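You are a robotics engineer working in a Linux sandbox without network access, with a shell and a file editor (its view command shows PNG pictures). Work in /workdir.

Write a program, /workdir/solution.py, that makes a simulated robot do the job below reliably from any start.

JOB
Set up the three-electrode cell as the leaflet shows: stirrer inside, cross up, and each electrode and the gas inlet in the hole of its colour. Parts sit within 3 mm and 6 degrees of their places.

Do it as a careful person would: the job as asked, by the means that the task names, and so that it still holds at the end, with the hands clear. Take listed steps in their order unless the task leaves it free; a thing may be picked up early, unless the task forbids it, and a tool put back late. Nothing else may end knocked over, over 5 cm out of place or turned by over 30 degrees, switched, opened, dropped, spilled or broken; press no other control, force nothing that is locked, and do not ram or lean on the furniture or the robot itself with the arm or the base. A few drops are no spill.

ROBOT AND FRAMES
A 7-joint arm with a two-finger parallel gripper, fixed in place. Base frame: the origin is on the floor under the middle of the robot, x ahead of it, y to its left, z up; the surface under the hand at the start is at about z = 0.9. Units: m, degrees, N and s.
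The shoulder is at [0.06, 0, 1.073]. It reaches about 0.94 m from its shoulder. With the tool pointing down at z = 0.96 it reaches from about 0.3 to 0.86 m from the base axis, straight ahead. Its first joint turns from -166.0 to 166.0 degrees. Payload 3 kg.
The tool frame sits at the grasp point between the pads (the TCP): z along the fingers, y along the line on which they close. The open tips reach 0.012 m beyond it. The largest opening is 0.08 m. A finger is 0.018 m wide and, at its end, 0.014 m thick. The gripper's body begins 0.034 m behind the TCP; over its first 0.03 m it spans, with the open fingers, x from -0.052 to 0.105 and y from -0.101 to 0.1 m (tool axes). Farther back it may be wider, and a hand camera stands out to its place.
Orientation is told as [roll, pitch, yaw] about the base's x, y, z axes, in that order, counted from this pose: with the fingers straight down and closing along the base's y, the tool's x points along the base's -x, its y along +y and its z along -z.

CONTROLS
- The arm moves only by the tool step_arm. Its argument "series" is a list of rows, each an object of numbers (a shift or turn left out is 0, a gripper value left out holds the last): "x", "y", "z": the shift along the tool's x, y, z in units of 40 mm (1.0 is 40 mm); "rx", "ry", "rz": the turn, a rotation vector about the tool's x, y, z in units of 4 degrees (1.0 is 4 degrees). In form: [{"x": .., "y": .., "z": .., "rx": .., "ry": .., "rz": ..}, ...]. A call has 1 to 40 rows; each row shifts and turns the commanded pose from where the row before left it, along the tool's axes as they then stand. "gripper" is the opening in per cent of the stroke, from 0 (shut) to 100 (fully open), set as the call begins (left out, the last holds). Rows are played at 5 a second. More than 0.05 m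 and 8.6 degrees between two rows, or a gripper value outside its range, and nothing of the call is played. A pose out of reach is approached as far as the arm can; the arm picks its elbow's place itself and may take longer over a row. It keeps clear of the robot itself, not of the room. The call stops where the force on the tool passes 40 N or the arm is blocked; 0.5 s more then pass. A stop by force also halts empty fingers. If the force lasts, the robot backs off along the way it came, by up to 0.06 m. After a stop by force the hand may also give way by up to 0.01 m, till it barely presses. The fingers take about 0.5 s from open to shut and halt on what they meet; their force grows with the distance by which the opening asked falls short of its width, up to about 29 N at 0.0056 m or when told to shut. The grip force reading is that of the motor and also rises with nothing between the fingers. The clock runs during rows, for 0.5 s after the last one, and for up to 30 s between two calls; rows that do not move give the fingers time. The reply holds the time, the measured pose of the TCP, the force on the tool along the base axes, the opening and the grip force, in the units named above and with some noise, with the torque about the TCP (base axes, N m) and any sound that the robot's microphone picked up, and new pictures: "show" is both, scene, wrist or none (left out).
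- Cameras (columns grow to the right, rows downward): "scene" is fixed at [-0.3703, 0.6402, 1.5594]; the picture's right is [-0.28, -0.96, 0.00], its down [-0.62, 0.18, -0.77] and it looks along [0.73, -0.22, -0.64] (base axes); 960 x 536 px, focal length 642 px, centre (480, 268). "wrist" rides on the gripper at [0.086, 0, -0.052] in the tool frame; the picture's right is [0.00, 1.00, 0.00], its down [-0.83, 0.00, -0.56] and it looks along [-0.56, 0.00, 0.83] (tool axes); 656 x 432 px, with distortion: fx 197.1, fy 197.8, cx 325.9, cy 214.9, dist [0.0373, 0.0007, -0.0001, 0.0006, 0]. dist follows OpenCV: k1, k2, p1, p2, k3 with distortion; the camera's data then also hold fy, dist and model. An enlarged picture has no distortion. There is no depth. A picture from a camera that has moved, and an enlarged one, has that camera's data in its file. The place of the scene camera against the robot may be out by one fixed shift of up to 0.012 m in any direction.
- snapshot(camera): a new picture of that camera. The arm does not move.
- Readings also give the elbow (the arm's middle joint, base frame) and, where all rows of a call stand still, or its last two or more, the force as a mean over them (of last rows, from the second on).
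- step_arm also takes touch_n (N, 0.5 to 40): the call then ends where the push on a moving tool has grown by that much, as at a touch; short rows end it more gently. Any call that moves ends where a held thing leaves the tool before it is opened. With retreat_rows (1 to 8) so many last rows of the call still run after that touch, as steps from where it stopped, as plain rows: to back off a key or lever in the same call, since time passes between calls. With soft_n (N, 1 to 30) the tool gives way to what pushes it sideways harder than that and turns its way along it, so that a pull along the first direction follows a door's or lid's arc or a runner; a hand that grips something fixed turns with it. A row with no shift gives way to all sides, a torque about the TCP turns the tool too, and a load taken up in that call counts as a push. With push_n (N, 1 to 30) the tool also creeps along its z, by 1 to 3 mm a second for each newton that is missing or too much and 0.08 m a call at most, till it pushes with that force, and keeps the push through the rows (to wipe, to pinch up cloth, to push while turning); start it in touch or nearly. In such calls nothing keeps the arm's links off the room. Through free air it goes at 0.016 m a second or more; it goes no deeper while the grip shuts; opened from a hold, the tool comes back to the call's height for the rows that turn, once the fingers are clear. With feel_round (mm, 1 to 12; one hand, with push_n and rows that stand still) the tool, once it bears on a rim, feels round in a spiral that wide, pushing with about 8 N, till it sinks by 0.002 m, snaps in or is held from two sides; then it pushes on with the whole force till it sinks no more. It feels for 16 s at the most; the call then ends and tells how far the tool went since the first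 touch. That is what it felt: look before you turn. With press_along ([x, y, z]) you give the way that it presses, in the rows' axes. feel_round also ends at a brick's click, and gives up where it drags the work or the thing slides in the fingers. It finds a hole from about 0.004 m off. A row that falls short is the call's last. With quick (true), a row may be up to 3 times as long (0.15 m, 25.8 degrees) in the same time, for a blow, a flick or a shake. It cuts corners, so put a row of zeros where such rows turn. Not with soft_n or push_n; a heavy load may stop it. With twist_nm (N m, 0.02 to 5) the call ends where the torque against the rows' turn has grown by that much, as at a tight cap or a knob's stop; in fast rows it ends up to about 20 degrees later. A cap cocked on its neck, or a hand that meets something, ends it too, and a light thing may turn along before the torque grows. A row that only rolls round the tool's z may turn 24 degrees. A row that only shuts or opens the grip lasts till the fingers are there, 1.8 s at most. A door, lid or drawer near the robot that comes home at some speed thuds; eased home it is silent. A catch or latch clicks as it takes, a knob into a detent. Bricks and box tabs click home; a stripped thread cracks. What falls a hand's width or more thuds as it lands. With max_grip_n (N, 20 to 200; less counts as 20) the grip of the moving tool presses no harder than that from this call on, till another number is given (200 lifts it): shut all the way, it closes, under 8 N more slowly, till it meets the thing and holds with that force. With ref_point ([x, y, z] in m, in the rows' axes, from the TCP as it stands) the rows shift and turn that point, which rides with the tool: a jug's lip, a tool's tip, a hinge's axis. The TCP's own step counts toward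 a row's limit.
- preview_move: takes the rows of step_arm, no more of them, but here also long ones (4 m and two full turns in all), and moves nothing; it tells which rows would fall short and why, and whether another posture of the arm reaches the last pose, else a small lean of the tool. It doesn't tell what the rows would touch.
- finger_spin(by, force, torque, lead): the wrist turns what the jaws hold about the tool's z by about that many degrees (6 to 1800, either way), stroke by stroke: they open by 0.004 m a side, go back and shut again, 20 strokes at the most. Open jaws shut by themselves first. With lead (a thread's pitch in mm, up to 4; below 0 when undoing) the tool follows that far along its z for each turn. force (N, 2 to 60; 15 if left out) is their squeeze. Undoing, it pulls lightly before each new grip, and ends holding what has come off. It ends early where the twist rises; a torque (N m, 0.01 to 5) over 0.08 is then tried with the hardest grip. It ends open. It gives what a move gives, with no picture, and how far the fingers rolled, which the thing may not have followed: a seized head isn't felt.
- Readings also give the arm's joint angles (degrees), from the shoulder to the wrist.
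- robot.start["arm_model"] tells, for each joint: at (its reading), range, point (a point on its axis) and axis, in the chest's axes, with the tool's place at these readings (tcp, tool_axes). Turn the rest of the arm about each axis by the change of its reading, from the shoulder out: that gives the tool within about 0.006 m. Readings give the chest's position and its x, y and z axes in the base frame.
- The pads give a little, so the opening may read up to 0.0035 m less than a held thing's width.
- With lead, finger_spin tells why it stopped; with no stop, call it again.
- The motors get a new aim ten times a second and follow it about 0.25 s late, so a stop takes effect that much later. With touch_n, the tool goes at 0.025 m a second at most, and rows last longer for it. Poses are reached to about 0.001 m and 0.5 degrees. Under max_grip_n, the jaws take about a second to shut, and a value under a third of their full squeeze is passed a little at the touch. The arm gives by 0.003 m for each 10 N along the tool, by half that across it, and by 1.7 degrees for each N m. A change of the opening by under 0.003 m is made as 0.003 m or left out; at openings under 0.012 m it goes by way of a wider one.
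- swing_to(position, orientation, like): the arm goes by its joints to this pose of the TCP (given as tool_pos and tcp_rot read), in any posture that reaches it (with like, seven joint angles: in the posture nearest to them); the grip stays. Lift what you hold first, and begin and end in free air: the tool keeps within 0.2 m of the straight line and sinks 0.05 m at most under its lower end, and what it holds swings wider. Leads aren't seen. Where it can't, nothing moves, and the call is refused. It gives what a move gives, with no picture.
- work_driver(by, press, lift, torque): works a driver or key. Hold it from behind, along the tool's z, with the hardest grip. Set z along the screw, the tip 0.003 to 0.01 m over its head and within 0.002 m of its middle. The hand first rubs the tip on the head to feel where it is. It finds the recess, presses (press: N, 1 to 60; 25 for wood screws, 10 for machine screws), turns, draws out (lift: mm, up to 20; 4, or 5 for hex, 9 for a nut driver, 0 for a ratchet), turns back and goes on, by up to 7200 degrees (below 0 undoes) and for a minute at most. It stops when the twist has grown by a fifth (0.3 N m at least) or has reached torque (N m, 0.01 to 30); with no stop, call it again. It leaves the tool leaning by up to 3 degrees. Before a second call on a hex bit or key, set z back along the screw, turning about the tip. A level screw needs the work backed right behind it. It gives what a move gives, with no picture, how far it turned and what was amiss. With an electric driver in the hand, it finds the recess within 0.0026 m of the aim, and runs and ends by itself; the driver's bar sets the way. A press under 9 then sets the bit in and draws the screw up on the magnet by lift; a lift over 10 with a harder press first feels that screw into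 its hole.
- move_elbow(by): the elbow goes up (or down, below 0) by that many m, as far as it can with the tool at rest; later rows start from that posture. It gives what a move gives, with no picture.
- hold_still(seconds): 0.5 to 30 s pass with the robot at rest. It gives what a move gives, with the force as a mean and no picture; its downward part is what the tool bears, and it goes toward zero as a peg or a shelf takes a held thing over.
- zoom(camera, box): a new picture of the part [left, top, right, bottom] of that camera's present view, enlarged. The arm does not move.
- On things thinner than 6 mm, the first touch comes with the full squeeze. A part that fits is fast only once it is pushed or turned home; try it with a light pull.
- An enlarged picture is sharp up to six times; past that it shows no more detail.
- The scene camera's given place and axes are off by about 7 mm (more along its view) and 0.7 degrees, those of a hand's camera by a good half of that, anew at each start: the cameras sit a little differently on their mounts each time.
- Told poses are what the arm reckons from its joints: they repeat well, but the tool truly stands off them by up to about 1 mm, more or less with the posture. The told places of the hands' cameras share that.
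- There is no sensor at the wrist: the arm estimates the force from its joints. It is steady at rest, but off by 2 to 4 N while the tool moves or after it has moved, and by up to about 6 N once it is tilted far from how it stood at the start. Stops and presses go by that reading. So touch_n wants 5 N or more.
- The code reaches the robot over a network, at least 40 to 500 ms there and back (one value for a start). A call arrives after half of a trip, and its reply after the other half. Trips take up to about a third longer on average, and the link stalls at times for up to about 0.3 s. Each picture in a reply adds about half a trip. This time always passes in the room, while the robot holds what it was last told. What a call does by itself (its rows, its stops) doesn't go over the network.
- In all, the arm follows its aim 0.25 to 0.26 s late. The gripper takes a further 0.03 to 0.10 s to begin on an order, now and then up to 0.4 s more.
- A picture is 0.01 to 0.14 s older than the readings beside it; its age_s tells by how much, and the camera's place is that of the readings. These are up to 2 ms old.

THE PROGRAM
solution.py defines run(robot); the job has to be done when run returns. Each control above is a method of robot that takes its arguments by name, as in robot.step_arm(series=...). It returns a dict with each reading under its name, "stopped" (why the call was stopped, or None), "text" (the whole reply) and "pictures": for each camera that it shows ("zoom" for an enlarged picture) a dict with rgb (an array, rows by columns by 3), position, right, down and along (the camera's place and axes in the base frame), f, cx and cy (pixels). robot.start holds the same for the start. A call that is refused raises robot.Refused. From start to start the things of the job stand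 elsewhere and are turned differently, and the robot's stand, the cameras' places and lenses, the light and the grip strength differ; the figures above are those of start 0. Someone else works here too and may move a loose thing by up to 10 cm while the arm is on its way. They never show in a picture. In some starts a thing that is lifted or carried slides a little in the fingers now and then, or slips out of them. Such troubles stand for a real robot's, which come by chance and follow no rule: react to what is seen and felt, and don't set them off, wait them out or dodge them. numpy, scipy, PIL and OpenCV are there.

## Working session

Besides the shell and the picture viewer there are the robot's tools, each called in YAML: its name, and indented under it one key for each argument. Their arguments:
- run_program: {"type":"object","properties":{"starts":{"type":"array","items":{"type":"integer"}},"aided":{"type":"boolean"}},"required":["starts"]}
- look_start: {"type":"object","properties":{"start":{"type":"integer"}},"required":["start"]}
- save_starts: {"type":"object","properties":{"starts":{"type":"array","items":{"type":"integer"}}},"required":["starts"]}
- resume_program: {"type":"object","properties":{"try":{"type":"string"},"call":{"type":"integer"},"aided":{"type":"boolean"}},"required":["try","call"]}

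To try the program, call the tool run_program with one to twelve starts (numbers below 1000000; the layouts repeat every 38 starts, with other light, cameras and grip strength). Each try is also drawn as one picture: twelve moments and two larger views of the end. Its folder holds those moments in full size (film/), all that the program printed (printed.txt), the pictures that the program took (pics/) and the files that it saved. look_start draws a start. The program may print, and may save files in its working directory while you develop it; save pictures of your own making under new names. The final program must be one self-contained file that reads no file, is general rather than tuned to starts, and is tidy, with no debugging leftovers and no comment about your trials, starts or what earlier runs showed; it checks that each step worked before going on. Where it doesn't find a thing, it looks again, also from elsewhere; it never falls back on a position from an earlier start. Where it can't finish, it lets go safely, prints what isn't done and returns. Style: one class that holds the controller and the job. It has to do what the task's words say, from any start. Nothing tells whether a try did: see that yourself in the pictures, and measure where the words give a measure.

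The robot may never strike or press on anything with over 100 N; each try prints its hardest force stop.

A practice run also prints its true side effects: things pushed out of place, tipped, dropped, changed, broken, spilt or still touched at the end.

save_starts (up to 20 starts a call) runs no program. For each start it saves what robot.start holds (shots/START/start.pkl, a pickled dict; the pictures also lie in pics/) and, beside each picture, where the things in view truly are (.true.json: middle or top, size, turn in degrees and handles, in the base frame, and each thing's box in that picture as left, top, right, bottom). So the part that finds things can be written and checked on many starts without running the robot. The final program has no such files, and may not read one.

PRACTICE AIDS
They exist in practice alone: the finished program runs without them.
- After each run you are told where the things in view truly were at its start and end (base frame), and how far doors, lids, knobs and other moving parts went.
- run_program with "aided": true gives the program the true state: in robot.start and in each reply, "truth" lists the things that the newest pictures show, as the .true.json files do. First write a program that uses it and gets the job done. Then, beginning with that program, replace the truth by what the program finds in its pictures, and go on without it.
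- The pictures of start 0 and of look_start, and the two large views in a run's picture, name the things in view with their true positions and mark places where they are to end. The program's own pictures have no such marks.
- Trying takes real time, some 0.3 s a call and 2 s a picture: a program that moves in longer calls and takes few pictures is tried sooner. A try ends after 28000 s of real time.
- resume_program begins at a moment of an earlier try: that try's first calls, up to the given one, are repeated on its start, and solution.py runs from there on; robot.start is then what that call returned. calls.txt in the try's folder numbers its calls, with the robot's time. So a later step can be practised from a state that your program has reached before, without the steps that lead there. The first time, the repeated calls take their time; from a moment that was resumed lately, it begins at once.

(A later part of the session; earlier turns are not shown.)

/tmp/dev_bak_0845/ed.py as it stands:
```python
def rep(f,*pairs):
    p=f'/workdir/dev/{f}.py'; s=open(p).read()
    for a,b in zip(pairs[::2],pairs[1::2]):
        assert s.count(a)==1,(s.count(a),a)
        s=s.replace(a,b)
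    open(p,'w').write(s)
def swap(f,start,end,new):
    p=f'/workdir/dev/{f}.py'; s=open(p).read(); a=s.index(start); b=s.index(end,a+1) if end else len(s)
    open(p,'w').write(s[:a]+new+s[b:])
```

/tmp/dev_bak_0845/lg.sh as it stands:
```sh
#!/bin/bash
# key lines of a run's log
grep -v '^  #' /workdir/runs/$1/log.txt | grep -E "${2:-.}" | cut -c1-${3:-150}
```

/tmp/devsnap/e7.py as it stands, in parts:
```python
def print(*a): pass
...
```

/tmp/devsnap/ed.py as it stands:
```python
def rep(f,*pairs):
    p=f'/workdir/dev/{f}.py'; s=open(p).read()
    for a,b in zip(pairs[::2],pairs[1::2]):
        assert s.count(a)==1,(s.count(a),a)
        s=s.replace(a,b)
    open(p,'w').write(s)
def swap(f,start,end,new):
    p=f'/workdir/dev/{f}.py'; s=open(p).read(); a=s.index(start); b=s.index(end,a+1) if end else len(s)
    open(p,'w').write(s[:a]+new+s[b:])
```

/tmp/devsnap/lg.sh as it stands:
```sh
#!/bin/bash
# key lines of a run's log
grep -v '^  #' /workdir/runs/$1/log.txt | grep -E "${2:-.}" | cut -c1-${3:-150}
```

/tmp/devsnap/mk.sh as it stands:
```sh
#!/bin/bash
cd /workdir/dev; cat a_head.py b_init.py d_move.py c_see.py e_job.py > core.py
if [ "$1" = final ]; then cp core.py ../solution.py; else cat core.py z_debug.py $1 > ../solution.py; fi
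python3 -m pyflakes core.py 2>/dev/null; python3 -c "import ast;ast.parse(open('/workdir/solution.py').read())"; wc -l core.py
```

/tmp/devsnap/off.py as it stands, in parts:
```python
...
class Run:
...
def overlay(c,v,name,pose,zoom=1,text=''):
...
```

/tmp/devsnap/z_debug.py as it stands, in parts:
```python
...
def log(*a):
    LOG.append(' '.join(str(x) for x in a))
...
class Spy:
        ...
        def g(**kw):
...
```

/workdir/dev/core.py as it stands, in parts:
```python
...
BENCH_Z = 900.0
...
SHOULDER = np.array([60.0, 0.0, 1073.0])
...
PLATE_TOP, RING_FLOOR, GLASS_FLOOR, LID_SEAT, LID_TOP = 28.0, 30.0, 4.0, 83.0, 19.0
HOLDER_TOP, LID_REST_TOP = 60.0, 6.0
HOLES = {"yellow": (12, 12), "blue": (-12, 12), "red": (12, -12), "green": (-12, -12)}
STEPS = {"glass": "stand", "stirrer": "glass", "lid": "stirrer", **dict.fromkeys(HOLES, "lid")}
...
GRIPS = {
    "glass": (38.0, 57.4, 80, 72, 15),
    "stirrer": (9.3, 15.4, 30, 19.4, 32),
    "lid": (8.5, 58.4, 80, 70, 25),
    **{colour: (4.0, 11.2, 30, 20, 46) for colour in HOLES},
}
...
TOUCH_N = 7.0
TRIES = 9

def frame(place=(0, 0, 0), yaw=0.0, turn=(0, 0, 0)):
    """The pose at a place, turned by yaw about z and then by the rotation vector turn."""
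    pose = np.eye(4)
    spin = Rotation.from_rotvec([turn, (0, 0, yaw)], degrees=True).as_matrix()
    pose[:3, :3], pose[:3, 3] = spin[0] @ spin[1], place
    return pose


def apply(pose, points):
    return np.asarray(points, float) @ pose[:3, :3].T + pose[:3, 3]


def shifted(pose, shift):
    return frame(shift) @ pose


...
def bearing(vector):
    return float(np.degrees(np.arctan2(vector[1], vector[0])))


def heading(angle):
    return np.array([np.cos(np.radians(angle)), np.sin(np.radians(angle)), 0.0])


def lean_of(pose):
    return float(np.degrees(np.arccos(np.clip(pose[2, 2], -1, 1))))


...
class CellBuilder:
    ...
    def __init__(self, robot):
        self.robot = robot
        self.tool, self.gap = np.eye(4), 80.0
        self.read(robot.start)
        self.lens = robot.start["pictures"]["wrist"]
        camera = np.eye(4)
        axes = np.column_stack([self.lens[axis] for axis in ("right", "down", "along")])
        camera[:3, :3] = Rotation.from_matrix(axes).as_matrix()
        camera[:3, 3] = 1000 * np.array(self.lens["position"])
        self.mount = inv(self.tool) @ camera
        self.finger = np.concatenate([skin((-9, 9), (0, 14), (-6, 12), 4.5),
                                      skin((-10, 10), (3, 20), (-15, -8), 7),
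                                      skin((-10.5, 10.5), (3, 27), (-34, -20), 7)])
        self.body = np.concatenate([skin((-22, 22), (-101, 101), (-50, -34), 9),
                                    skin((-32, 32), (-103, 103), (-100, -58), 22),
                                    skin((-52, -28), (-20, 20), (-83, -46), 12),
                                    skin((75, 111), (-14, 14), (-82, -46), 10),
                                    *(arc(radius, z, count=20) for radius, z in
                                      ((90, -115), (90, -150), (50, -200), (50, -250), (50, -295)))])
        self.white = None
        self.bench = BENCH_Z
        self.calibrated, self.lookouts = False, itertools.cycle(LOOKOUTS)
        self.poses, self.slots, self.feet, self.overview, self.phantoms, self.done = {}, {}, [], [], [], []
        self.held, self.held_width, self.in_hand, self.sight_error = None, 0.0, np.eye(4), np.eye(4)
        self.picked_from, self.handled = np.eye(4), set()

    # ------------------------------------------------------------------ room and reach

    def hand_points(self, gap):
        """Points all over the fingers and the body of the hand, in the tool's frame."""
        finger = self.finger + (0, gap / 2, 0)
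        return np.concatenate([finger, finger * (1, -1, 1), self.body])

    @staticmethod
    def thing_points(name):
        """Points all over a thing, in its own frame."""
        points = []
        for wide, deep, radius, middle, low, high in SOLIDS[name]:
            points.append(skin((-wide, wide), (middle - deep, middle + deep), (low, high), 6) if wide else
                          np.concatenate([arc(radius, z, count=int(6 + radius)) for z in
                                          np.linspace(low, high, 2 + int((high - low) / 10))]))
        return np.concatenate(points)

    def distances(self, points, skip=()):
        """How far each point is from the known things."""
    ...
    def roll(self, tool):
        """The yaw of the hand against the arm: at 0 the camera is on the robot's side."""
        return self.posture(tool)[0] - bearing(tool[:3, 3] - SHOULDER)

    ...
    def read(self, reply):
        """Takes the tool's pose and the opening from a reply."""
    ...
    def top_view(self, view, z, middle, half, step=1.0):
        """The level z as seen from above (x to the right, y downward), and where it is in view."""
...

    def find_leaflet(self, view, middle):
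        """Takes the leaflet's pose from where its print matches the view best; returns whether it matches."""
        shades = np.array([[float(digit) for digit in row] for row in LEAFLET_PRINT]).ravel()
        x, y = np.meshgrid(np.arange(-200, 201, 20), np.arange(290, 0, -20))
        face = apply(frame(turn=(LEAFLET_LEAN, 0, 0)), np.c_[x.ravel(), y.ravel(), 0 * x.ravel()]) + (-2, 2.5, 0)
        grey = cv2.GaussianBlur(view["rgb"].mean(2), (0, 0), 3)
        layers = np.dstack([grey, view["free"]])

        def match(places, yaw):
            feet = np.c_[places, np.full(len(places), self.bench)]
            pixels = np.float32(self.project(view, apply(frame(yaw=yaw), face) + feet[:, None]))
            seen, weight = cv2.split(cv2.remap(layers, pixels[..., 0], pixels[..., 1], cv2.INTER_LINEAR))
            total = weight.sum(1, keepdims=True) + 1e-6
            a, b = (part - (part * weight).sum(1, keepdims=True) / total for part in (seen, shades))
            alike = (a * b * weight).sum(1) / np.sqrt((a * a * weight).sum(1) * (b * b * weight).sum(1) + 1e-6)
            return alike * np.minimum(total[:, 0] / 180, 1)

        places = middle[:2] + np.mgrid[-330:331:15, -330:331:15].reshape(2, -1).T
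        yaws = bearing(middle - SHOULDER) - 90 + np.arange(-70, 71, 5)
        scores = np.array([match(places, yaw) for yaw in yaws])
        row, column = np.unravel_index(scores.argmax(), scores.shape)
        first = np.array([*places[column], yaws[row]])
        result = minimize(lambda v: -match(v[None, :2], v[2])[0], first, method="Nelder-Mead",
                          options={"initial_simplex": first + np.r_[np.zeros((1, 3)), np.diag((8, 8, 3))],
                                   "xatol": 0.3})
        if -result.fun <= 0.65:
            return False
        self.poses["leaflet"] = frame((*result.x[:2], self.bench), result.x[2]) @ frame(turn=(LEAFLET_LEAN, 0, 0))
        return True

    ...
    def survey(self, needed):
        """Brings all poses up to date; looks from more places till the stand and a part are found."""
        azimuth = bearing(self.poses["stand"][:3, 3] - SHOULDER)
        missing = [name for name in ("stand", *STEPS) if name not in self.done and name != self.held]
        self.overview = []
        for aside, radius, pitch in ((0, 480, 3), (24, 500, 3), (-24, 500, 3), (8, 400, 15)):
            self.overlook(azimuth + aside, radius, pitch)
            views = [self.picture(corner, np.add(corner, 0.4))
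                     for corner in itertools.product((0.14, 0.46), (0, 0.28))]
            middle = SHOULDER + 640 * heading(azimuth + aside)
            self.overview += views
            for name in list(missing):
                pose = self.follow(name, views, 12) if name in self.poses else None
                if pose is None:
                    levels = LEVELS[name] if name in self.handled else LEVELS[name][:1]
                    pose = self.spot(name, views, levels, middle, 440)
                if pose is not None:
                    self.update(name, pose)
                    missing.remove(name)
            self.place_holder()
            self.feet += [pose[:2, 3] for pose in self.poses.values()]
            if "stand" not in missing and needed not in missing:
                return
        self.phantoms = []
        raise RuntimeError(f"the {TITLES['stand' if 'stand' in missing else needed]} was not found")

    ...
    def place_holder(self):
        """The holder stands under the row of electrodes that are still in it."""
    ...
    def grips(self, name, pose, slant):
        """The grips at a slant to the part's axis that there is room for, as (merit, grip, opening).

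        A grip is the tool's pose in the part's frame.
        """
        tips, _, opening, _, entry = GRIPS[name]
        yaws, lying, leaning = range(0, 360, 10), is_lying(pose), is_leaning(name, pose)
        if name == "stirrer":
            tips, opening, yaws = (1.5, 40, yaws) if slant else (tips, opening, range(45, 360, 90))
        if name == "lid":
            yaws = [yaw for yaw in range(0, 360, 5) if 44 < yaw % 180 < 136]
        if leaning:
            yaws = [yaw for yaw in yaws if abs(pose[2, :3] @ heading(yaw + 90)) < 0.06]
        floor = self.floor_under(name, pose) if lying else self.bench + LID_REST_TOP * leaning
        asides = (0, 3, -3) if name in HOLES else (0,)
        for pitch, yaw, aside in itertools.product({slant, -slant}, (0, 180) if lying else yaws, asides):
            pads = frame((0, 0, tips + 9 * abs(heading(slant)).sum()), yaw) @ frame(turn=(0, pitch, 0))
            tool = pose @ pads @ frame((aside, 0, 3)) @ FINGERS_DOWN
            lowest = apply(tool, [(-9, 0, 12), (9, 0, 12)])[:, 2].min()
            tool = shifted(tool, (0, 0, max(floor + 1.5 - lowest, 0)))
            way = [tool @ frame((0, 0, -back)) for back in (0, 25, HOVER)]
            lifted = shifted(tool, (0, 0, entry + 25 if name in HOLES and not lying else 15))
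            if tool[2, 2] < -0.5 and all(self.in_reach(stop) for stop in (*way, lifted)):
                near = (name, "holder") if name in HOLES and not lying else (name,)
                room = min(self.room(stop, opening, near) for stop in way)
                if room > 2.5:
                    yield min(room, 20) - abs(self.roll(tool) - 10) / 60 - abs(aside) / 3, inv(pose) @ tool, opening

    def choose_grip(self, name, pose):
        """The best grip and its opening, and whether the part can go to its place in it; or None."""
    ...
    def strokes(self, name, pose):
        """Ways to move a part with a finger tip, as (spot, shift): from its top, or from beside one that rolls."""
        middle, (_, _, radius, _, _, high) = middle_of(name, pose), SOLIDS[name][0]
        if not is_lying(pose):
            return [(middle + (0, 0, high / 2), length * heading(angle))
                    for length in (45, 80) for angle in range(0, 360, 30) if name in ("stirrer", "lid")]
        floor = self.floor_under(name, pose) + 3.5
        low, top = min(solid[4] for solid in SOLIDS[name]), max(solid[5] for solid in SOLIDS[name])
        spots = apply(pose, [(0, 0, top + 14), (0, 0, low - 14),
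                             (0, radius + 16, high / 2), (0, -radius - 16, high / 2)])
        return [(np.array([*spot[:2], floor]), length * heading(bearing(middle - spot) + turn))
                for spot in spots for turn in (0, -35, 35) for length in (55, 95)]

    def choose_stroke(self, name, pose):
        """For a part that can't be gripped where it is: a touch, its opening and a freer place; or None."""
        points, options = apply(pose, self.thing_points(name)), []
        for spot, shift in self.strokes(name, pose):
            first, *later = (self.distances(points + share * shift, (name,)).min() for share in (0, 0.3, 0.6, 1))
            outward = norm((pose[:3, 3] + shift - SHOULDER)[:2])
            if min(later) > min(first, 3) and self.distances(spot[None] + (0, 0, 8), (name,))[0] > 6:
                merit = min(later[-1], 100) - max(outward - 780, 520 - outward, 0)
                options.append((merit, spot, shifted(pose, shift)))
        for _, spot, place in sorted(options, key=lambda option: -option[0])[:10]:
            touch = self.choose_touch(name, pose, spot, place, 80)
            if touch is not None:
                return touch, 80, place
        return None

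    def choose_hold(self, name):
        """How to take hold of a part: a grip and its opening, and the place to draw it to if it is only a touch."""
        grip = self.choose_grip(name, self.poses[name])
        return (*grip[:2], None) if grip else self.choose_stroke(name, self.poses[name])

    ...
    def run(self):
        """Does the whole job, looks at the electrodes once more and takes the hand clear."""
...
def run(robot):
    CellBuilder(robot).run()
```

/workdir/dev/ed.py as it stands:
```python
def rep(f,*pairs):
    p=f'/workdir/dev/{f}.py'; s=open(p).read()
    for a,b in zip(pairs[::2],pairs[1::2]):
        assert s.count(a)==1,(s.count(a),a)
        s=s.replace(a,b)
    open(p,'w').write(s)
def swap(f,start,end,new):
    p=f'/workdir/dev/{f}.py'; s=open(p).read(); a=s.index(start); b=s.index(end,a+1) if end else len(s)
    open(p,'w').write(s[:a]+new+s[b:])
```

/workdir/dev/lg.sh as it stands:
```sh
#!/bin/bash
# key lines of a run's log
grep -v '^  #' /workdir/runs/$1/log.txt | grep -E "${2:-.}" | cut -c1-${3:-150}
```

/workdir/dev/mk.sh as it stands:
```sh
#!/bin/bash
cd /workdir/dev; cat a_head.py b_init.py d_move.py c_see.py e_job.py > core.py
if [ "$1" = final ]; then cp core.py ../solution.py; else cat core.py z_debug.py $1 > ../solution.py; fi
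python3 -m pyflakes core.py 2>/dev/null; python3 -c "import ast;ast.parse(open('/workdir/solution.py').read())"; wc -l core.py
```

View /tmp/m.png

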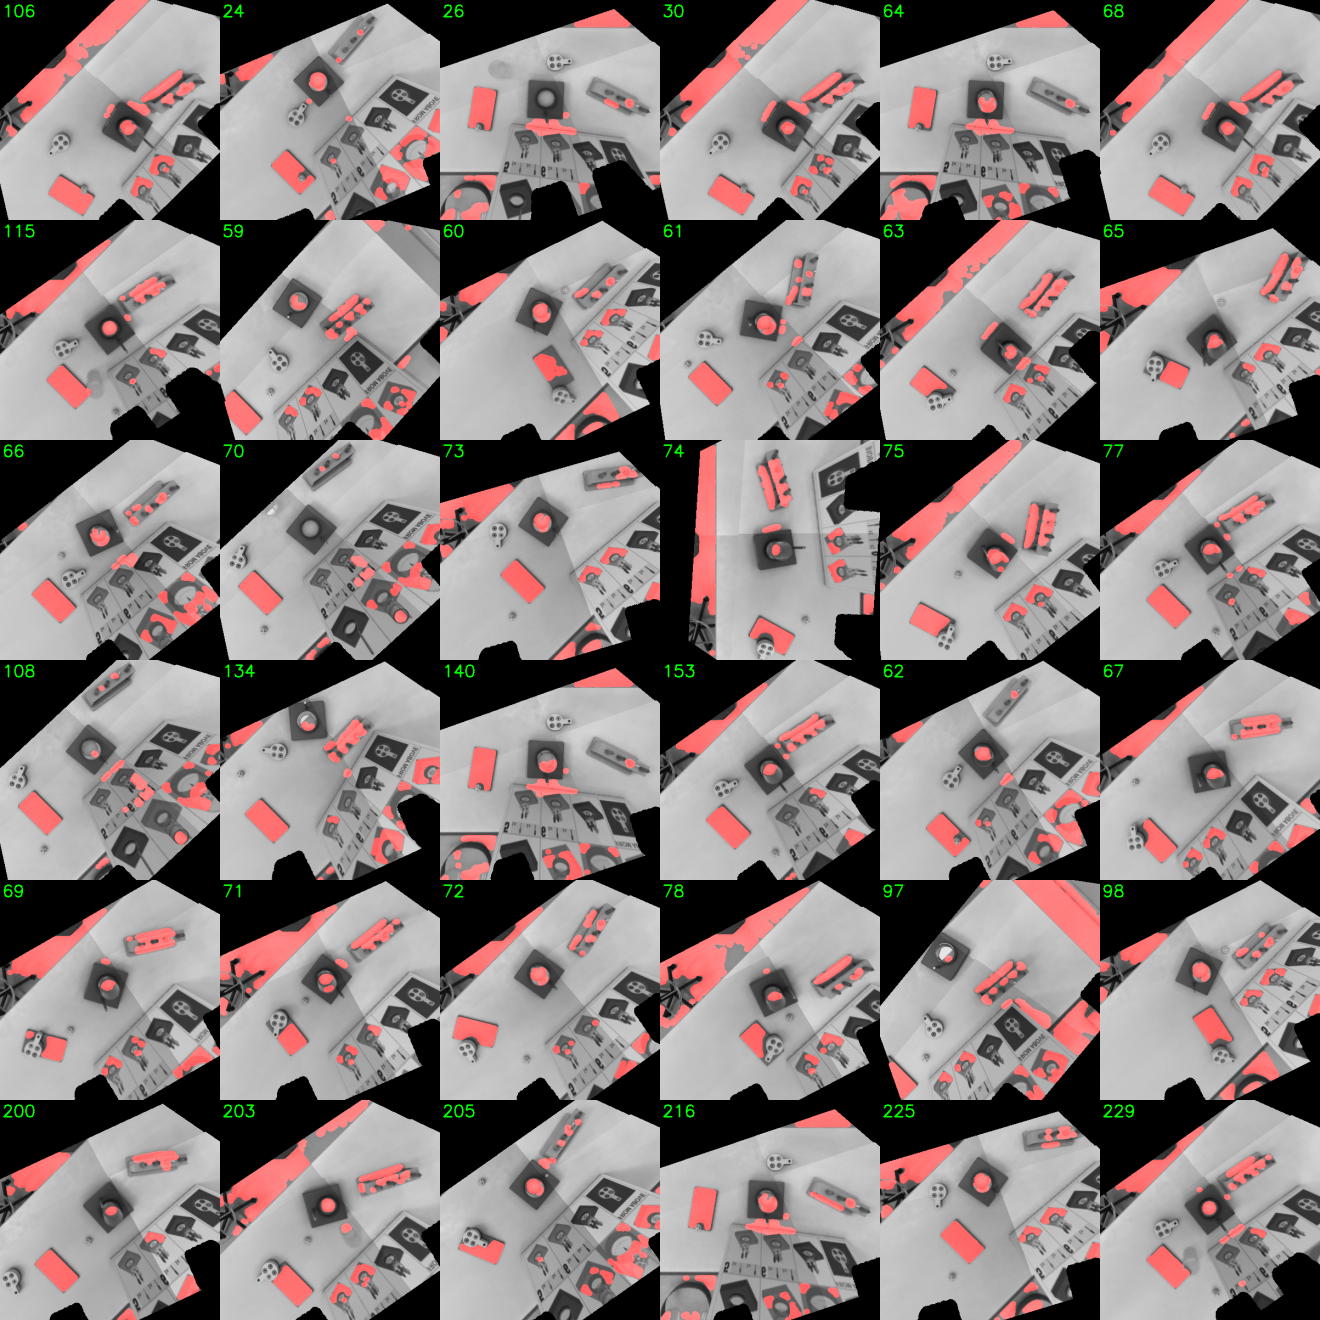

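```bash
cd /workdir/dev && python3 - <<'E'
from ed import *
rep('a_head','HOLDER_TOP, LID_REST_TOP = 60.0, 6.0\n','HOLDER_TOP, LID_REST_TOP, LID_REST_SIZE = 60.0, 6.0, np.array([84.0, 150.0])\n')
rep('b_init','        self.bench = BENCH_Z\n','        self.bench, self.rest = BENCH_Z, None\n')
rep('d_move','''    @staticmethod
    def wrist(tool):''','''    def off_rest(self, points):
        """The least distance from the lid's rest of those points that are too low to pass over it."""
        if self.rest is None:
            return np.inf
        low = apply(inv(self.rest), points[points[:, 2] < self.bench + LID_REST_TOP - 1.5])[:, :2]
        return norm(np.maximum(np.abs(low) - LID_REST_SIZE / 2, 0), axis=1).min(initial=np.inf)

    @staticmethod
    def wrist(tool):''')
rep('c_see','''    def find_leaflet(self, view, middle):''','''    def find_rest(self, views, middle):
        """Takes the pose of the lid's rest, a low grey plate, from the views if they show it."""
        grey = np.zeros((441, 441), np.uint8)
        for view in views:
            rgb, seen = self.top_view(view, self.bench + LID_REST_TOP, middle, 440, 2.0)
            grey |= seen & (np.abs(rgb.mean(2) - 0.55) < 0.13)
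        grey = cv2.morphologyEx(grey, cv2.MORPH_OPEN, np.ones((7, 7), np.uint8))
        for contour in cv2.findContours(grey, cv2.RETR_EXTERNAL, cv2.CHAIN_APPROX_SIMPLE)[0]:
            place, size, yaw = cv2.minAreaRect(np.float32(2 * contour + middle[:2] - 440))
            pose = frame((*place, self.bench), yaw + 90 * (size[0] > size[1]))
            if (np.abs(np.sort(size) - LID_REST_SIZE).max() < 12 and cv2.contourArea(contour) > 1500
                    and self.distances(pose[None, :3, 3], STEPS)[0] > 30):
                self.rest = pose

    def find_leaflet(self, view, middle):''')
rep('e_job','''            self.place_holder()
            self.feet''','''            self.place_holder()
            self.find_rest(views, middle)
            self.feet''')
E
cd ..; cat > /tmp/a.py <<'E'
exec(open('/workdir/dev/off.py').read())
import re
from multiprocessing import Pool
runs=[d.split('/')[-1] for d in sorted(glob.glob('/workdir/runs/03[68]_*')+glob.glob('/workdir/runs/042_*')+glob.glob('/workdir/runs/052_*'))]
def job(run):
    r=Run(run); c=r.c; out=run[4:]
    L=[eval(m[1]) for l in open(r.dir+'/log.txt') if (m:=re.match(r'spot stand (\[\d+, .*?\]) ',l))]
    for ns in L[1:5]:
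        vs=[r.view(n) for n in ns]; t=vs[-1]['truth']['lid rest']; c.rest=None
        if 'stand' not in c.poses: continue
        c.find_rest(vs,SHOULDER+640*heading(bearing(c.poses['stand'][:3,3]-SHOULDER)))
        out+='  '+('None' if c.rest is None else f"{norm(c.rest[:2,3]-1000*np.array(t['centre'][:2])):.1f}/{(bearing(c.rest[:3,0])-t['yaw']+90)%180-90:.0f}")
    return out
with Pool(2) as p: print('\n'.join(p.map(job,runs)))
E
OMP_NUM_THREADS=1 python3 /tmp/a.py 2>&1 | tail -40
```

```text
start106  0.9/0  1.0/-0  0.6/0  2.5/0
start24  1.6/0  1.6/0  0.8/0  1.1/0
start26  2.1/0  2.8/0  2.2/1  2.1/0
start30  1.9/-0  1.9/0  1.2/-0  1.0/-0
start64  1.5/0  1.7/0  1.6/0  1.2/1
start68  1.1/-0  1.5/-0  0.9/-0  0.9/-0
start115  1.4/0  1.8/0  1.2/0  1.0/0
start59  0.9/0  1.6/1  0.9/0  1.5/0
start60  None  None  None  2.4/0
start61  0.3/0  1.6/0  0.8/0  0.9/0
start63  None  5.3/0  None  1.5/0
start65  None  None  0.7/-0  0.8/0
start66  1.4/0  1.4/0  1.7/-0  1.0/0
start70  0.4/0  0.7/-0  1.1/0  0.6/0
start73  5.0/-0  4.5/0  4.2/-1  4.2/0
start74  3.9/-1  2.6/-1  3.7/-0  2.9/-0
start75  None  None  2.6/0  2.7/-0
start77  1.9/0  1.8/0  1.8/0  1.1/0
start108  0.4/0  0.8/0  1.0/-0  0.7/0
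start134  0.4/0  1.2/0  1.2/0  1.0/0
start140  0.5/0  0.9/0  0.7/0  0.7/0
start153  3.7/0  3.2/0  3.2/0  3.7/0
start62  1.9/0  0.6/0  1.1/0  1.3/0
start67  2.6/1  3.6/0  1.3/1  0.8/0
start69  None  None  2.2/-0  2.0/-0
start71  None  None  0.5/0  1.1/0
start72  3.2/0  3.6/0  4.0/0  2.1/0
start78  None  None  None  3.3/0
start97  481.6/0  None  482.1/0  None
start98  None  None  None  4.2/-1
start200  2.1/0  0.9/0  2.1/0  2.4/0
start203  2.6/0  2.9/0  3.0/0  1.8/0
start205  3.4/-0  3.7/-1  2.9/-0  3.0/-0
start216  1.7/0  1.4/0  1.6/0  2.1/0
start225  3.6/0  4.7/0  3.4/0  4.8/0
start229  5.0/0  1.1/0  2.1/-1  2.3/0
```

```bash
cd /workdir/dev && python3 - <<'E'
from ed import *
rep('a_head','np.array([84.0, 150.0])','(84.0, 150.0)')
rep('d_move','''        low = apply(inv(self.rest), points[points[:, 2] < self.bench + LID_REST_TOP - 1.5])[:, :2]
        return norm(np.maximum(np.abs(low) - LID_REST_SIZE / 2, 0), axis=1).min(initial=np.inf)
''','''        pose, size = self.rest
        low = apply(inv(pose), points[points[:, 2] < self.bench + LID_REST_TOP - 1.5])[:, :2]
        return norm(np.maximum(np.abs(low) - size / 2, 0), axis=1).min(initial=np.inf)
''')
rep('c_see','''"""Takes the pose of the lid's rest, a low grey plate,''','''"""Takes the pose and size of the lid's rest, a low grey plate,''',
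'''yaw + 90 * (size[0] > size[1]))''','yaw)','                self.rest = pose\n','                self.rest = pose, np.array(size)\n')
rep('e_job','''        tips, _, opening, _, entry = GRIPS[name]
''','''        tips, width, opening, _, entry = GRIPS[name]
''','''                if room > 2.5:
                    yield''','''                if room > 2.5 and all(self.off_rest(apply(tool, self.hand_points(gap))) > 2 for gap in (opening, width)):
                    yield''','''            first, *later = (self.distances(points + share * shift, (name,)).min() for share in (0, 0.3, 0.6, 1))
''','''            way = [points + share * shift for share in (0, 0.3, 0.6, 1)]
            first, *later = (min(self.distances(moved, (name,)).min(), self.off_rest(moved)) for moved in way)
''','''(middle + (0, 0, high / 2), length''','''(middle + (0, 0, high / 2 - 1.5), length''')
E
cd ..; cat > /tmp/a.py <<'E'
exec(open('/workdir/dev/off.py').read())
r=Run('052_start229'); c=r.c
vs=[r.view(n) for n in (67,68,69,70)]; c.find_rest(vs,SHOULDER+640*heading(55)); print(c.rest[0][:2,3],c.rest[1])
for n in (75,129):
    v=r.view(n); c.held=None; c.done=['glass']; print('from',n)
    for k in range(4):
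        t=time.time(); P=c.poses['stirrer']; h=c.choose_hold('stirrer')
        print('  ',P[:2,3].round(),round(norm((P[:3,3]-SHOULDER)[:2])),'off rest',round(c.off_rest(apply(P,c.thing_points('stirrer'))),1),h and ('slant',round(180-lean_of(h[0])),'roll',round(c.roll(P@h[0])),'grip' if h[2] is None else 'draw'),round(time.time()-t,1))
        if not h or h[2] is None: break
        c.poses['stirrer']=h[2]
v=r.view(75); c.held=None; P=c.poses['stirrer']
for y in range(880,699,-15):
    print(y,' '.join((lambda g:'..' if g is None else '%02d'%round(180-lean_of(g[0])))(c.choose_grip('stirrer',shifted(P,(x-P[0,3],y-P[1,3],0)))) if c.off_rest(np.array([[x,y,901.]]))>11 else '##' for x in range(300,461,20)))
E
python3 /tmp/a.py
```

```text
[276.58892822 729.75738525] [151.32086182  82.0243988 ]
from 75
   [450. 824.] 912 off rest 103.6 ('slant', 50, 'roll', 164, 'draw') 3.6
   [411. 801.] 875 off rest 59.2 ('slant', 30, 'roll', 166, 'draw') 1.7
   [371. 732.] 796 off rest 13.1 ('slant', 10, 'roll', -65, 'grip') 1.0
from 129
   [352. 768.] 821 off rest 0.0 ('slant', 45, 'roll', 150, 'grip') 0.8
880 45 45 .. .. .. .. .. .. ..
865 38 38 38 45 .. .. .. .. ..
850 30 30 38 38 38 45 .. .. ..
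835 30 30 30 30 30 38 .. .. ..
820 ## 20 20 30 30 38 .. .. ..
805 ## ## 20 20 30 38 .. .. ..
790 ## ## 20 20 30 38 .. .. ..
775 ## ## ## 20 20 30 45 .. ..
760 ## ## ## ## 10 20 45 .. ..
745 ## ## ## ## 10 20 .. .. ..
730 ## ## ## 30 10 20 .. .. ..
715 ## ## 00 10 10 20 .. .. ..
700 ## ## 00 00 10 20 .. .. ..
```

```bash
cd /workdir/dev && python3 - <<'E'
from ed import *
rep('e_job','''                if room > 2.5 and all(self.off_rest(apply(tool, self.hand_points(gap))) > 2 for gap in (opening, width)):
''','''                sweep = np.concatenate([self.hand_points(opening), self.hand_points(width)])
                if room > 2.5 and self.off_rest(apply(tool, sweep)) > 2:
''')
rep('a_head','TRIES = 9','TRIES = 12')
E
./mk.sh; awk 'length>120' core.py
```

```text
1445 core.py
```

run_program:
  starts: [229,267,305,343,237,242,252,258]
  aided: true

```text
start 229: the program ran to its end; ended at 611 s after 238 calls; force stops 0; side effects: none; picture: runs/053_start229/film.png
truly, at the start (base frame, m): cell stand middle [0.423, 0.515, 0.957], turned -38.0 degrees; glass cell middle [0.357, 0.637, 0.93], turned -57.0 degrees; stirrer disc middle [0.45, 0.825, 0.907], turned 22.0 degrees; cell lid middle [0.27, 0.582, 0.909], turned -116.0 degrees; reference electrode middle [0.497, 0.421, 0.953], turned -33.0 degrees; working electrode middle [0.531, 0.399, 0.953], turned -33.0 degrees; gas inlet middle [0.564, 0.377, 0.954], turned -33.0 degrees; counter electrode middle [0.598, 0.356, 0.953], turned -33.0 degrees; electrode holder middle [0.547, 0.388, 0.93], turned -33.0 degrees
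truly, at the end (base frame, m): cell stand middle [0.423, 0.515, 0.957], turned -38.0 degrees; glass cell middle [0.419, 0.51, 0.96], turned 66.0 degrees; stirrer disc middle [0.333, 0.632, 0.91], turned 124.0 degrees; cell lid middle [0.27, 0.582, 0.909], turned -116.0 degrees; reference electrode middle [0.497, 0.421, 0.953], turned -33.0 degrees; working electrode middle [0.531, 0.399, 0.953], turned -33.0 degrees; gas inlet middle [0.564, 0.377, 0.954], turned -33.0 degrees; counter electrode middle [0.598, 0.356, 0.953], turned -33.0 degrees; electrode holder middle [0.547, 0.388, 0.93], turned -33.0 degrees; electrode cell leaflet middle [0.645, 0.632, 1.033], turned -36.0 degrees
Trouble: the glass is not where it was.
draw stirrer [-38.1 -22.8] 0.0 slant 50
draw stirrer [-39.  -69.8] -0.0 slant 30
relay stirrer
Trouble: the stirrer slipped out of the fingers.
Trouble: the stirrer is not where it was.
Not in place: stirrer, lid, gas inlet, reference electrode, counter electrode, working electrode.
cpu 208 t 610 calls 238

start 267: the program ran to its end; ended at 484 s after 289 calls; force stops 0; side effects: none; picture: runs/053_start267/film.png
truly, at the start (base frame, m): cell stand middle [0.423, 0.515, 0.957], turned -38.0 degrees; glass cell middle [0.357, 0.637, 0.93], turned -57.0 degrees; stirrer disc middle [0.45, 0.825, 0.907], turned 22.0 degrees; cell lid middle [0.27, 0.582, 0.909], turned -116.0 degrees; reference electrode middle [0.497, 0.421, 0.953], turned -33.0 degrees; working electrode middle [0.531, 0.399, 0.953], turned -33.0 degrees; gas inlet middle [0.564, 0.377, 0.954], turned -33.0 degrees; counter electrode middle [0.598, 0.356, 0.953], turned -33.0 degrees; electrode holder middle [0.547, 0.388, 0.93], turned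 -33.0 degrees; lid rest middle [0.278, 0.73, 0.903], turned -45.0 degrees; electrode cell leaflet middle [0.645, 0.633, 1.033], turned -36.0 degrees
truly, at the end (base frame, m): cell stand middle [0.423, 0.515, 0.957], turned -38.0 degrees; glass cell middle [0.419, 0.51, 0.96], turned 56.0 degrees; stirrer disc middle [0.42, 0.511, 0.94], turned 53.0 degrees; cell lid middle [0.428, 0.521, 0.992], turned -37.0 degrees; reference electrode middle [0.417, 0.527, 0.995], turned 8.0 degrees; working electrode middle [0.402, 0.508, 0.995], turned -75.0 degrees; gas inlet middle [0.436, 0.512, 0.996], turned 40.0 degrees; counter electrode middle [0.421, 0.493, 0.995], turned -16.0 degrees; electrode holder middle [0.547, 0.388, 0.93], turned -33.0 degrees; electrode cell leaflet middle [0.645, 0.633, 1.033], turned -36.0 degrees
draw stirrer [-39.2 -22.6] 0.0 slant 50
relay stirrer
The cell is set up.
cpu 60 t 484 calls 289

start 305: the program ran to its end; ended at 518 s after 334 calls; force stops 0; side effects: none; picture: runs/053_start305/film.png
truly, at the start (base frame, m): cell stand middle [0.423, 0.515, 0.957], turned -38.0 degrees; glass cell middle [0.357, 0.637, 0.93], turned -57.0 degrees; stirrer disc middle [0.45, 0.825, 0.907], turned 22.0 degrees; cell lid middle [0.27, 0.582, 0.909], turned -116.0 degrees; reference electrode middle [0.497, 0.421, 0.953], turned -33.0 degrees; working electrode middle [0.531, 0.399, 0.953], turned -33.0 degrees; gas inlet middle [0.564, 0.377, 0.954], turned -33.0 degrees; counter electrode middle [0.598, 0.356, 0.953], turned -33.0 degrees; electrode holder middle [0.547, 0.388, 0.93], turned -33.0 degrees
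truly, at the end (base frame, m): cell stand middle [0.423, 0.515, 0.957], turned -38.0 degrees; glass cell middle [0.418, 0.51, 0.96], turned 47.0 degrees; stirrer disc middle [0.418, 0.51, 0.94], turned -130.0 degrees; cell lid middle [0.427, 0.522, 0.992], turned -39.0 degrees; reference electrode middle [0.416, 0.527, 0.995], turned 4.0 degrees; working electrode middle [0.401, 0.509, 0.995], turned -77.0 degrees; gas inlet middle [0.435, 0.513, 0.996], turned 39.0 degrees; counter electrode middle [0.42, 0.494, 0.995], turned -27.0 degrees; electrode holder middle [0.548, 0.388, 0.93], turned -33.0 degrees; electrode cell leaflet middle [0.645, 0.633, 1.033], turned -36.0 degrees
draw stirrer [-39.5 -69.5] 0.0 slant 50
relay stirrer
Trouble: the fingers did not close on the lid as they should.
not in blue
The cell is set up.
cpu 65 t 518 calls 334

start 343: the program ran to its end; ended at 569 s after 305 calls; force stops 0; side effects: none; picture: runs/053_start343/film.png
truly, at the start (base frame, m): cell stand middle [0.423, 0.515, 0.957], turned -38.0 degrees; glass cell middle [0.357, 0.637, 0.93], turned -57.0 degrees; stirrer disc middle [0.45, 0.825, 0.907], turned 22.0 degrees; cell lid middle [0.27, 0.582, 0.909], turned -116.0 degrees; reference electrode middle [0.497, 0.421, 0.953], turned -33.0 degrees; working electrode middle [0.531, 0.399, 0.953], turned -33.0 degrees; gas inlet middle [0.564, 0.377, 0.954], turned -33.0 degrees; counter electrode middle [0.598, 0.356, 0.953], turned -33.0 degrees
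truly, at the end (base frame, m): cell stand middle [0.423, 0.515, 0.957], turned -38.0 degrees; glass cell middle [0.419, 0.51, 0.96], turned 50.0 degrees; stirrer disc middle [0.418, 0.511, 0.94], turned 52.0 degrees; cell lid middle [0.428, 0.521, 0.992], turned -38.0 degrees; reference electrode middle [0.417, 0.526, 0.995], turned 10.0 degrees; working electrode middle [0.402, 0.507, 0.995], turned -75.0 degrees; gas inlet middle [0.436, 0.512, 0.996], turned 40.0 degrees; counter electrode middle [0.421, 0.493, 0.995], turned -26.0 degrees; electrode holder middle [0.547, 0.388, 0.93], turned -33.0 degrees; electrode cell leaflet middle [0.645, 0.633, 1.033], turned -36.0 degrees
draw stirrer [-39.4 -22.4] -0.0 slant 50
draw stirrer [ -0.4 -80.6] -0.0 slant 45
relay stirrer
The cell is set up.
cpu 75 t 568 calls 305

start 237: the program ran to its end; ended at 538 s after 351 calls; force stops 0; side effects: none; picture: runs/053_start237/film.png
truly, at the start (base frame, m): cell stand middle [0.372, 0.598, 0.957], turned 43.0 degrees; glass cell middle [0.231, 0.56, 0.93], turned -45.0 degrees; stirrer disc middle [0.209, 0.864, 0.913], turned -100.0 degrees; cell lid middle [0.082, 0.678, 0.909], turned 117.0 degrees; reference electrode middle [0.451, 0.483, 0.953], turned -42.0 degrees; working electrode middle [0.481, 0.457, 0.953], turned -42.0 degrees; gas inlet middle [0.51, 0.43, 0.954], turned -42.0 degrees; counter electrode middle [0.54, 0.403, 0.953], turned -42.0 degrees; electrode holder middle [0.495, 0.443, 0.93], turned -42.0 degrees
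truly, at the end (base frame, m): cell stand middle [0.372, 0.598, 0.957], turned 43.0 degrees; glass cell middle [0.377, 0.593, 0.96], turned -142.0 degrees; stirrer disc middle [0.378, 0.593, 0.94], turned -47.0 degrees; cell lid middle [0.367, 0.604, 0.992], turned 43.0 degrees; reference electrode middle [0.36, 0.594, 0.995], turned 85.0 degrees; working electrode middle [0.376, 0.577, 0.995], turned -13.0 degrees; gas inlet middle [0.377, 0.61, 0.996], turned -50.0 degrees; counter electrode middle [0.394, 0.593, 0.995], turned 45.0 degrees; electrode holder middle [0.496, 0.443, 0.93], turned -42.0 degrees; electrode cell leaflet middle [0.589, 0.695, 1.033], turned -33.0 degrees
Trouble: there is no room to grip the stirrer.
relay stirrer
The cell is set up.
cpu 60 t 537 calls 351

start 242: the program ran to its end; ended at 491 s after 288 calls; force stops 0; side effects: none; picture: runs/053_start242/film.png
truly, at the start (base frame, m): cell stand middle [0.269, 0.663, 0.957], turned 140.0 degrees; glass cell middle [0.448, 0.664, 0.93], turned 98.0 degrees; stirrer disc middle [0.33, 0.801, 0.907], turned 125.0 degrees; cell lid middle [0.108, 0.722, 0.909], turned -109.0 degrees; reference electrode middle [0.35, 0.527, 0.953], turned -17.0 degrees; working electrode middle [0.388, 0.515, 0.953], turned -17.0 degrees; gas inlet middle [0.426, 0.503, 0.954], turned -17.0 degrees; counter electrode middle [0.464, 0.491, 0.953], turned -17.0 degrees
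truly, at the end (base frame, m): cell stand middle [0.269, 0.663, 0.957], turned 140.0 degrees; glass cell middle [0.273, 0.668, 0.96], turned 107.0 degrees; stirrer disc middle [0.273, 0.668, 0.94], turned 50.0 degrees; cell lid middle [0.264, 0.657, 0.992], turned 140.0 degrees; reference electrode middle [0.274, 0.652, 0.995], turned 113.0 degrees; working electrode middle [0.29, 0.67, 0.995], turned -83.0 degrees; gas inlet middle [0.256, 0.666, 0.996], turned 68.0 degrees; counter electrode middle [0.271, 0.685, 0.995], turned -23.0 degrees; electrode holder middle [0.407, 0.509, 0.93], turned -17.0 degrees
relay stirrer
Trouble: the fingers did not close on the lid as they should.
The cell is set up.
cpu 47 t 490 calls 288

start 252: the program ran to its end; ended at 399 s after 272 calls; force stops 0; side effects: none; picture: runs/053_start252/film.png
truly, at the start (base frame, m): cell stand middle [0.267, 0.483, 0.957], turned -44.0 degrees; glass cell middle [0.086, 0.497, 0.93], turned 58.0 degrees; stirrer disc middle [0.207, 0.832, 0.913], turned -172.0 degrees; cell lid middle [0.195, 0.602, 0.909], turned -147.0 degrees; reference electrode middle [0.347, 0.381, 0.953], turned -49.0 degrees; working electrode middle [0.373, 0.35, 0.953], turned -49.0 degrees; gas inlet middle [0.399, 0.32, 0.954], turned -49.0 degrees; counter electrode middle [0.425, 0.29, 0.953], turned -49.0 degrees; electrode holder middle [0.386, 0.335, 0.93], turned -49.0 degrees
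truly, at the end (base frame, m): cell stand middle [0.267, 0.483, 0.957], turned -44.0 degrees; glass cell middle [0.262, 0.478, 0.96], turned 154.0 degrees; stirrer disc middle [0.262, 0.478, 0.94], turned -135.0 degrees; cell lid middle [0.273, 0.489, 0.992], turned -44.0 degrees; reference electrode middle [0.263, 0.496, 0.995], turned 6.0 degrees; working electrode middle [0.246, 0.478, 0.995], turned -109.0 degrees; gas inlet middle [0.28, 0.479, 0.996], turned -64.0 degrees; counter electrode middle [0.263, 0.462, 0.995], turned -49.0 degrees; electrode cell leaflet middle [0.466, 0.678, 1.033], turned -45.0 degrees; electrode holder middle [0.386, 0.335, 0.93], turned -49.0 degrees
relay stirrer
The cell is set up.
cpu 41 t 399 calls 272

start 258: the program ran to its end; ended at 404 s after 270 calls; force stops 0; side effects: none; picture: runs/053_start258/film.png
truly, at the start (base frame, m): cell stand middle [0.561, 0.515, 0.957], turned -59.0 degrees; glass cell middle [0.405, 0.644, 0.93], turned 44.0 degrees; stirrer disc middle [0.409, 0.745, 0.91], turned -45.0 degrees; cell lid middle [0.317, 0.583, 0.909], turned 44.0 degrees; reference electrode middle [0.664, 0.428, 0.953], turned -37.0 degrees; working electrode middle [0.696, 0.404, 0.953], turned -37.0 degrees; gas inlet middle [0.728, 0.38, 0.954], turned -37.0 degrees; counter electrode middle [0.76, 0.356, 0.953], turned -37.0 degrees; lid rest middle [0.364, 0.772, 0.903], turned -58.0 degrees
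truly, at the end (base frame, m): cell stand middle [0.561, 0.515, 0.957], turned -59.0 degrees; glass cell middle [0.554, 0.511, 0.96], turned 151.0 degrees; stirrer disc middle [0.553, 0.512, 0.94], turned 31.0 degrees; cell lid middle [0.567, 0.519, 0.992], turned -60.0 degrees; reference electrode middle [0.558, 0.528, 0.995], turned 84.0 degrees; working electrode middle [0.537, 0.516, 0.995], turned -92.0 degrees; gas inlet middle [0.57, 0.508, 0.996], turned 37.0 degrees; counter electrode middle [0.549, 0.496, 0.995], turned -63.0 degrees; electrode holder middle [0.712, 0.392, 0.93], turned -37.0 degrees
relay stirrer
The cell is set up.
cpu 44 t 404 calls 270
```

```bash
cd /workdir && dev/lg.sh 053_start229 | grep -v "^spot \(stand\|lid\|yellow\|blue\|red\|green\|glass\)\|^fit stand" | awk '/relay/{p=1} p' | head -50; grep -B12 -A3 "slipped" runs/053_start229/log.txt | grep "^  #" | cut -c1-260; cat > /tmp/a.py <<'E'
exec(open('/workdir/dev/off.py').read())
r=Run('053_start229'); c=r.c; ims=[]
ns=[n for n,m in r.meta.items() if m['tool'][2,3]<1200][-4:]
for n in ns:
    v=r.view(n); ims.append(overlay(c,v,'stirrer',None)); print(n,v['truth']['stirrer disc'])
cv2.imwrite('/tmp/m.png',np.vstack([np.hstack(ims[i:i+2]) for i in range(0,4,2)]))
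E
python3 /tmp/a.py | cut -c1-250
```

```text
PRINT relay stirrer
PRINT Trouble: the stirrer slipped out of the fingers.
===== stirrer
spot stirrer [118, 119, 120, 121] 229 ERR None
spot stirrer [123, 124, 125, 126] 288 ERR -380.6 23.2 7.5 a17.6 lean 20.3/120
spot stirrer [129] 13 ERR None
PRINT Trouble: the stirrer is not where it was.
===== stirrer
spot stirrer [133, 134, 135, 136] 230 ERR -336.9 -129.7 6.4 a41.8 lean 0.0/120
spot stirrer [139] 1 ERR None
PRINT Trouble: the stirrer is not where it was.
===== stirrer
spot stirrer [143, 144, 145, 146] 230 ERR None
spot stirrer [148, 149, 150, 151] 288 ERR -449.9 -114.7 7.9 a45.0 lean 25.9/120
spot stirrer [154] 2 ERR None
PRINT Trouble: the stirrer is not where it was.
===== stirrer
spot stirrer [158, 159, 160, 161] 231 ERR -335.4 -111.9 6.4 a43.2 lean 0.0/120
spot stirrer [164] 1 ERR None
PRINT Trouble: the stirrer is not where it was.
===== stirrer
spot stirrer [168, 169, 170, 171] 228 ERR None
spot stirrer [173, 174, 175, 176] 288 ERR None
spot stirrer [178, 179, 180, 181] 229 ERR None
spot stirrer [183, 184, 185, 186] 217 ERR -2.8 5.5 6.4 a-39.3 lean 0.0/120
spot stirrer [189] 2 ERR None
PRINT Trouble: the stirrer is not where it was.
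===== stirrer
spot stirrer [193, 194, 195, 196] 227 ERR -338.3 -128.4 6.4 a41.9 lean 0.0/120
spot stirrer [199] 1 ERR None
PRINT Trouble: the stirrer is not where it was.
===== stirrer
spot stirrer [203, 204, 205, 206] 225 ERR -285.9 -55.6 7.8 a-3.3 lean 24.8/120
spot stirrer [209] 2 ERR None
PRINT Trouble: the stirrer is not where it was.
===== stirrer
spot stirrer [213, 214, 215, 216] 228 ERR -331.7 -112.8 7.2 a38.1 lean 9.0/120
spot stirrer [219] 1 ERR None
PRINT Trouble: the stirrer is not where it was.
===== stirrer
spot stirrer [223, 224, 225, 226] 224 ERR None
spot stirrer [228, 229, 230, 231] 288 ERR -459.1 -114.1 8.1 a-43.4 lean 18.3/120
spot stirrer [234] 5 ERR None
PRINT Trouble: the stirrer is not where it was.
PRINT Not in place: stirrer, lid, gas inlet, reference electrode, counter electrode, working electrode.
PRINT cpu 208 t 610 calls 238
  #105 t264 rows 4 {'gripper': 50.0} [360.  733.4 984.3] [-0.1, -9.8, 3.1] F [-2.9, 0.3, -0.9] w 0.04 0.0 mean force: [-2.89, 0.29, -0.8]
  #106 t266 rows 3  [362.5 732.5 969.4] [-0.1, -9.8, 3.0] F [-1.7, 0.8, -1.3] w 0.04 0.1  err [ 0.2  0.4 -0.1] [-0.1 -0.1 -0.1]
  #107 t268 rows 6 {'touch_n': 7.0} [366.4 733.2 944.3] [-0.1, -9.8, 3.1] F [-2.8, 0.7, -0.2] w 0.04 0.0  err [-0.3 -0.1 -0.5] [0.  0.  0.1]
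  #108 t270 rows 5 {'touch_n': 7.0} [370.  733.8 925.3] [-0.1, -9.8, 3.0] F [-1.2, 0.9, 0.6] w 0.04 0.0  err [ 0.  -0.5  0.2] [-0.  -0.  -0.1]
  #109 t271 rows 4 {'touch_n': 7.0} [372.2 733.  915.4] [-0.1, -9.8, 3.1] F [-1.6, 1.2, 0.6] w 0.04 0.2  err [0.4 0.4 0. ] [0.  0.  0.1]
  #110 t273 rows 4 {'gripper': 25.0} [372.2 733.  915.5] [-0.1, -9.8, 3.1] F [-1.4, 1.2, 0.6] w 0.0206 17.8 mean force: [-1.46, 1.07, 0.57]
  #111 t275 rows 4 {'gripper': 32.99999999999999} [372.2 733.  915.5] [-0.1, -9.8, 3.0] F [-1.4, 1.1, 0.6] w 0.0266 0.0 mean force: [-1.45, 1.09, 0.58]
  #112 t277 rows 4 {'gripper': 25.0} [372.2 733.1 915.5] [-0.1, -9.8, 3.0] F [-1.3, 1.0, 0.6] w 0.0206 17.7 mean force: [-1.47, 1.1, 0.56]
  #113 t279 rows 4  [372.2 732.9 945.5] [-0.1, -9.8, 3.1] F [-2.5, -0.9, 1.5] w 0.0206 18.0  err [-0.   0.2  0. ] [0.  0.  0.1]
  #114 t282 rows 24  [ 310.9  602.6 1009.6] [-0.4, -10.4, 53.5] F [-1.9, 2.0, 0.6] w 0.0198 0.0 stopped in row 13: the held thing left the tool; the commanded pose is now the measured one
  #115 t284 rows 4 {'gripper': 34.75} [ 310.8  602.9 1009.9] [-0.4, -10.3, 53.3] F [-1.9, 1.6, 1.3] w 0.0278 0.1 mean force: [-1.93, 1.59, 1.08]
  #116 t286 rows 7  [ 302.8  592.6 1078.7] [-0.3, -10.3, 53.3] F [-1.6, 1.3, -2.0] w 0.0278 0.0  err [-0.5  0.2  0. ] [ 0.1 -0.  -0. ]
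199 {'name': 'stirrer disc', 'centre': [0.333, 0.632, 0.91], 'size': [0.022, 0.022, 0.013], 'yaw': 124.0, 'tilt': 120, 'foot_top_z': [0.894, 0.927]}
209 {'name': 'stirrer disc', 'centre': [0.333, 0.632, 0.91], 'size': [0.022, 0.022, 0.013], 'yaw': 124.0, 'tilt': 120, 'foot_top_z': [0.894, 0.927]}
219 {'name': 'stirrer disc', 'centre': [0.333, 0.632, 0.91], 'size': [0.022, 0.022, 0.013], 'yaw': 124.0, 'tilt': 120, 'foot_top_z': [0.894, 0.927]}
234 {'name': 'stirrer disc', 'centre': [0.333, 0.632, 0.91], 'size': [0.022, 0.022, 0.013], 'yaw': 124.0, 'tilt': 120, 'foot_top_z': [0.894, 0.927]}
```

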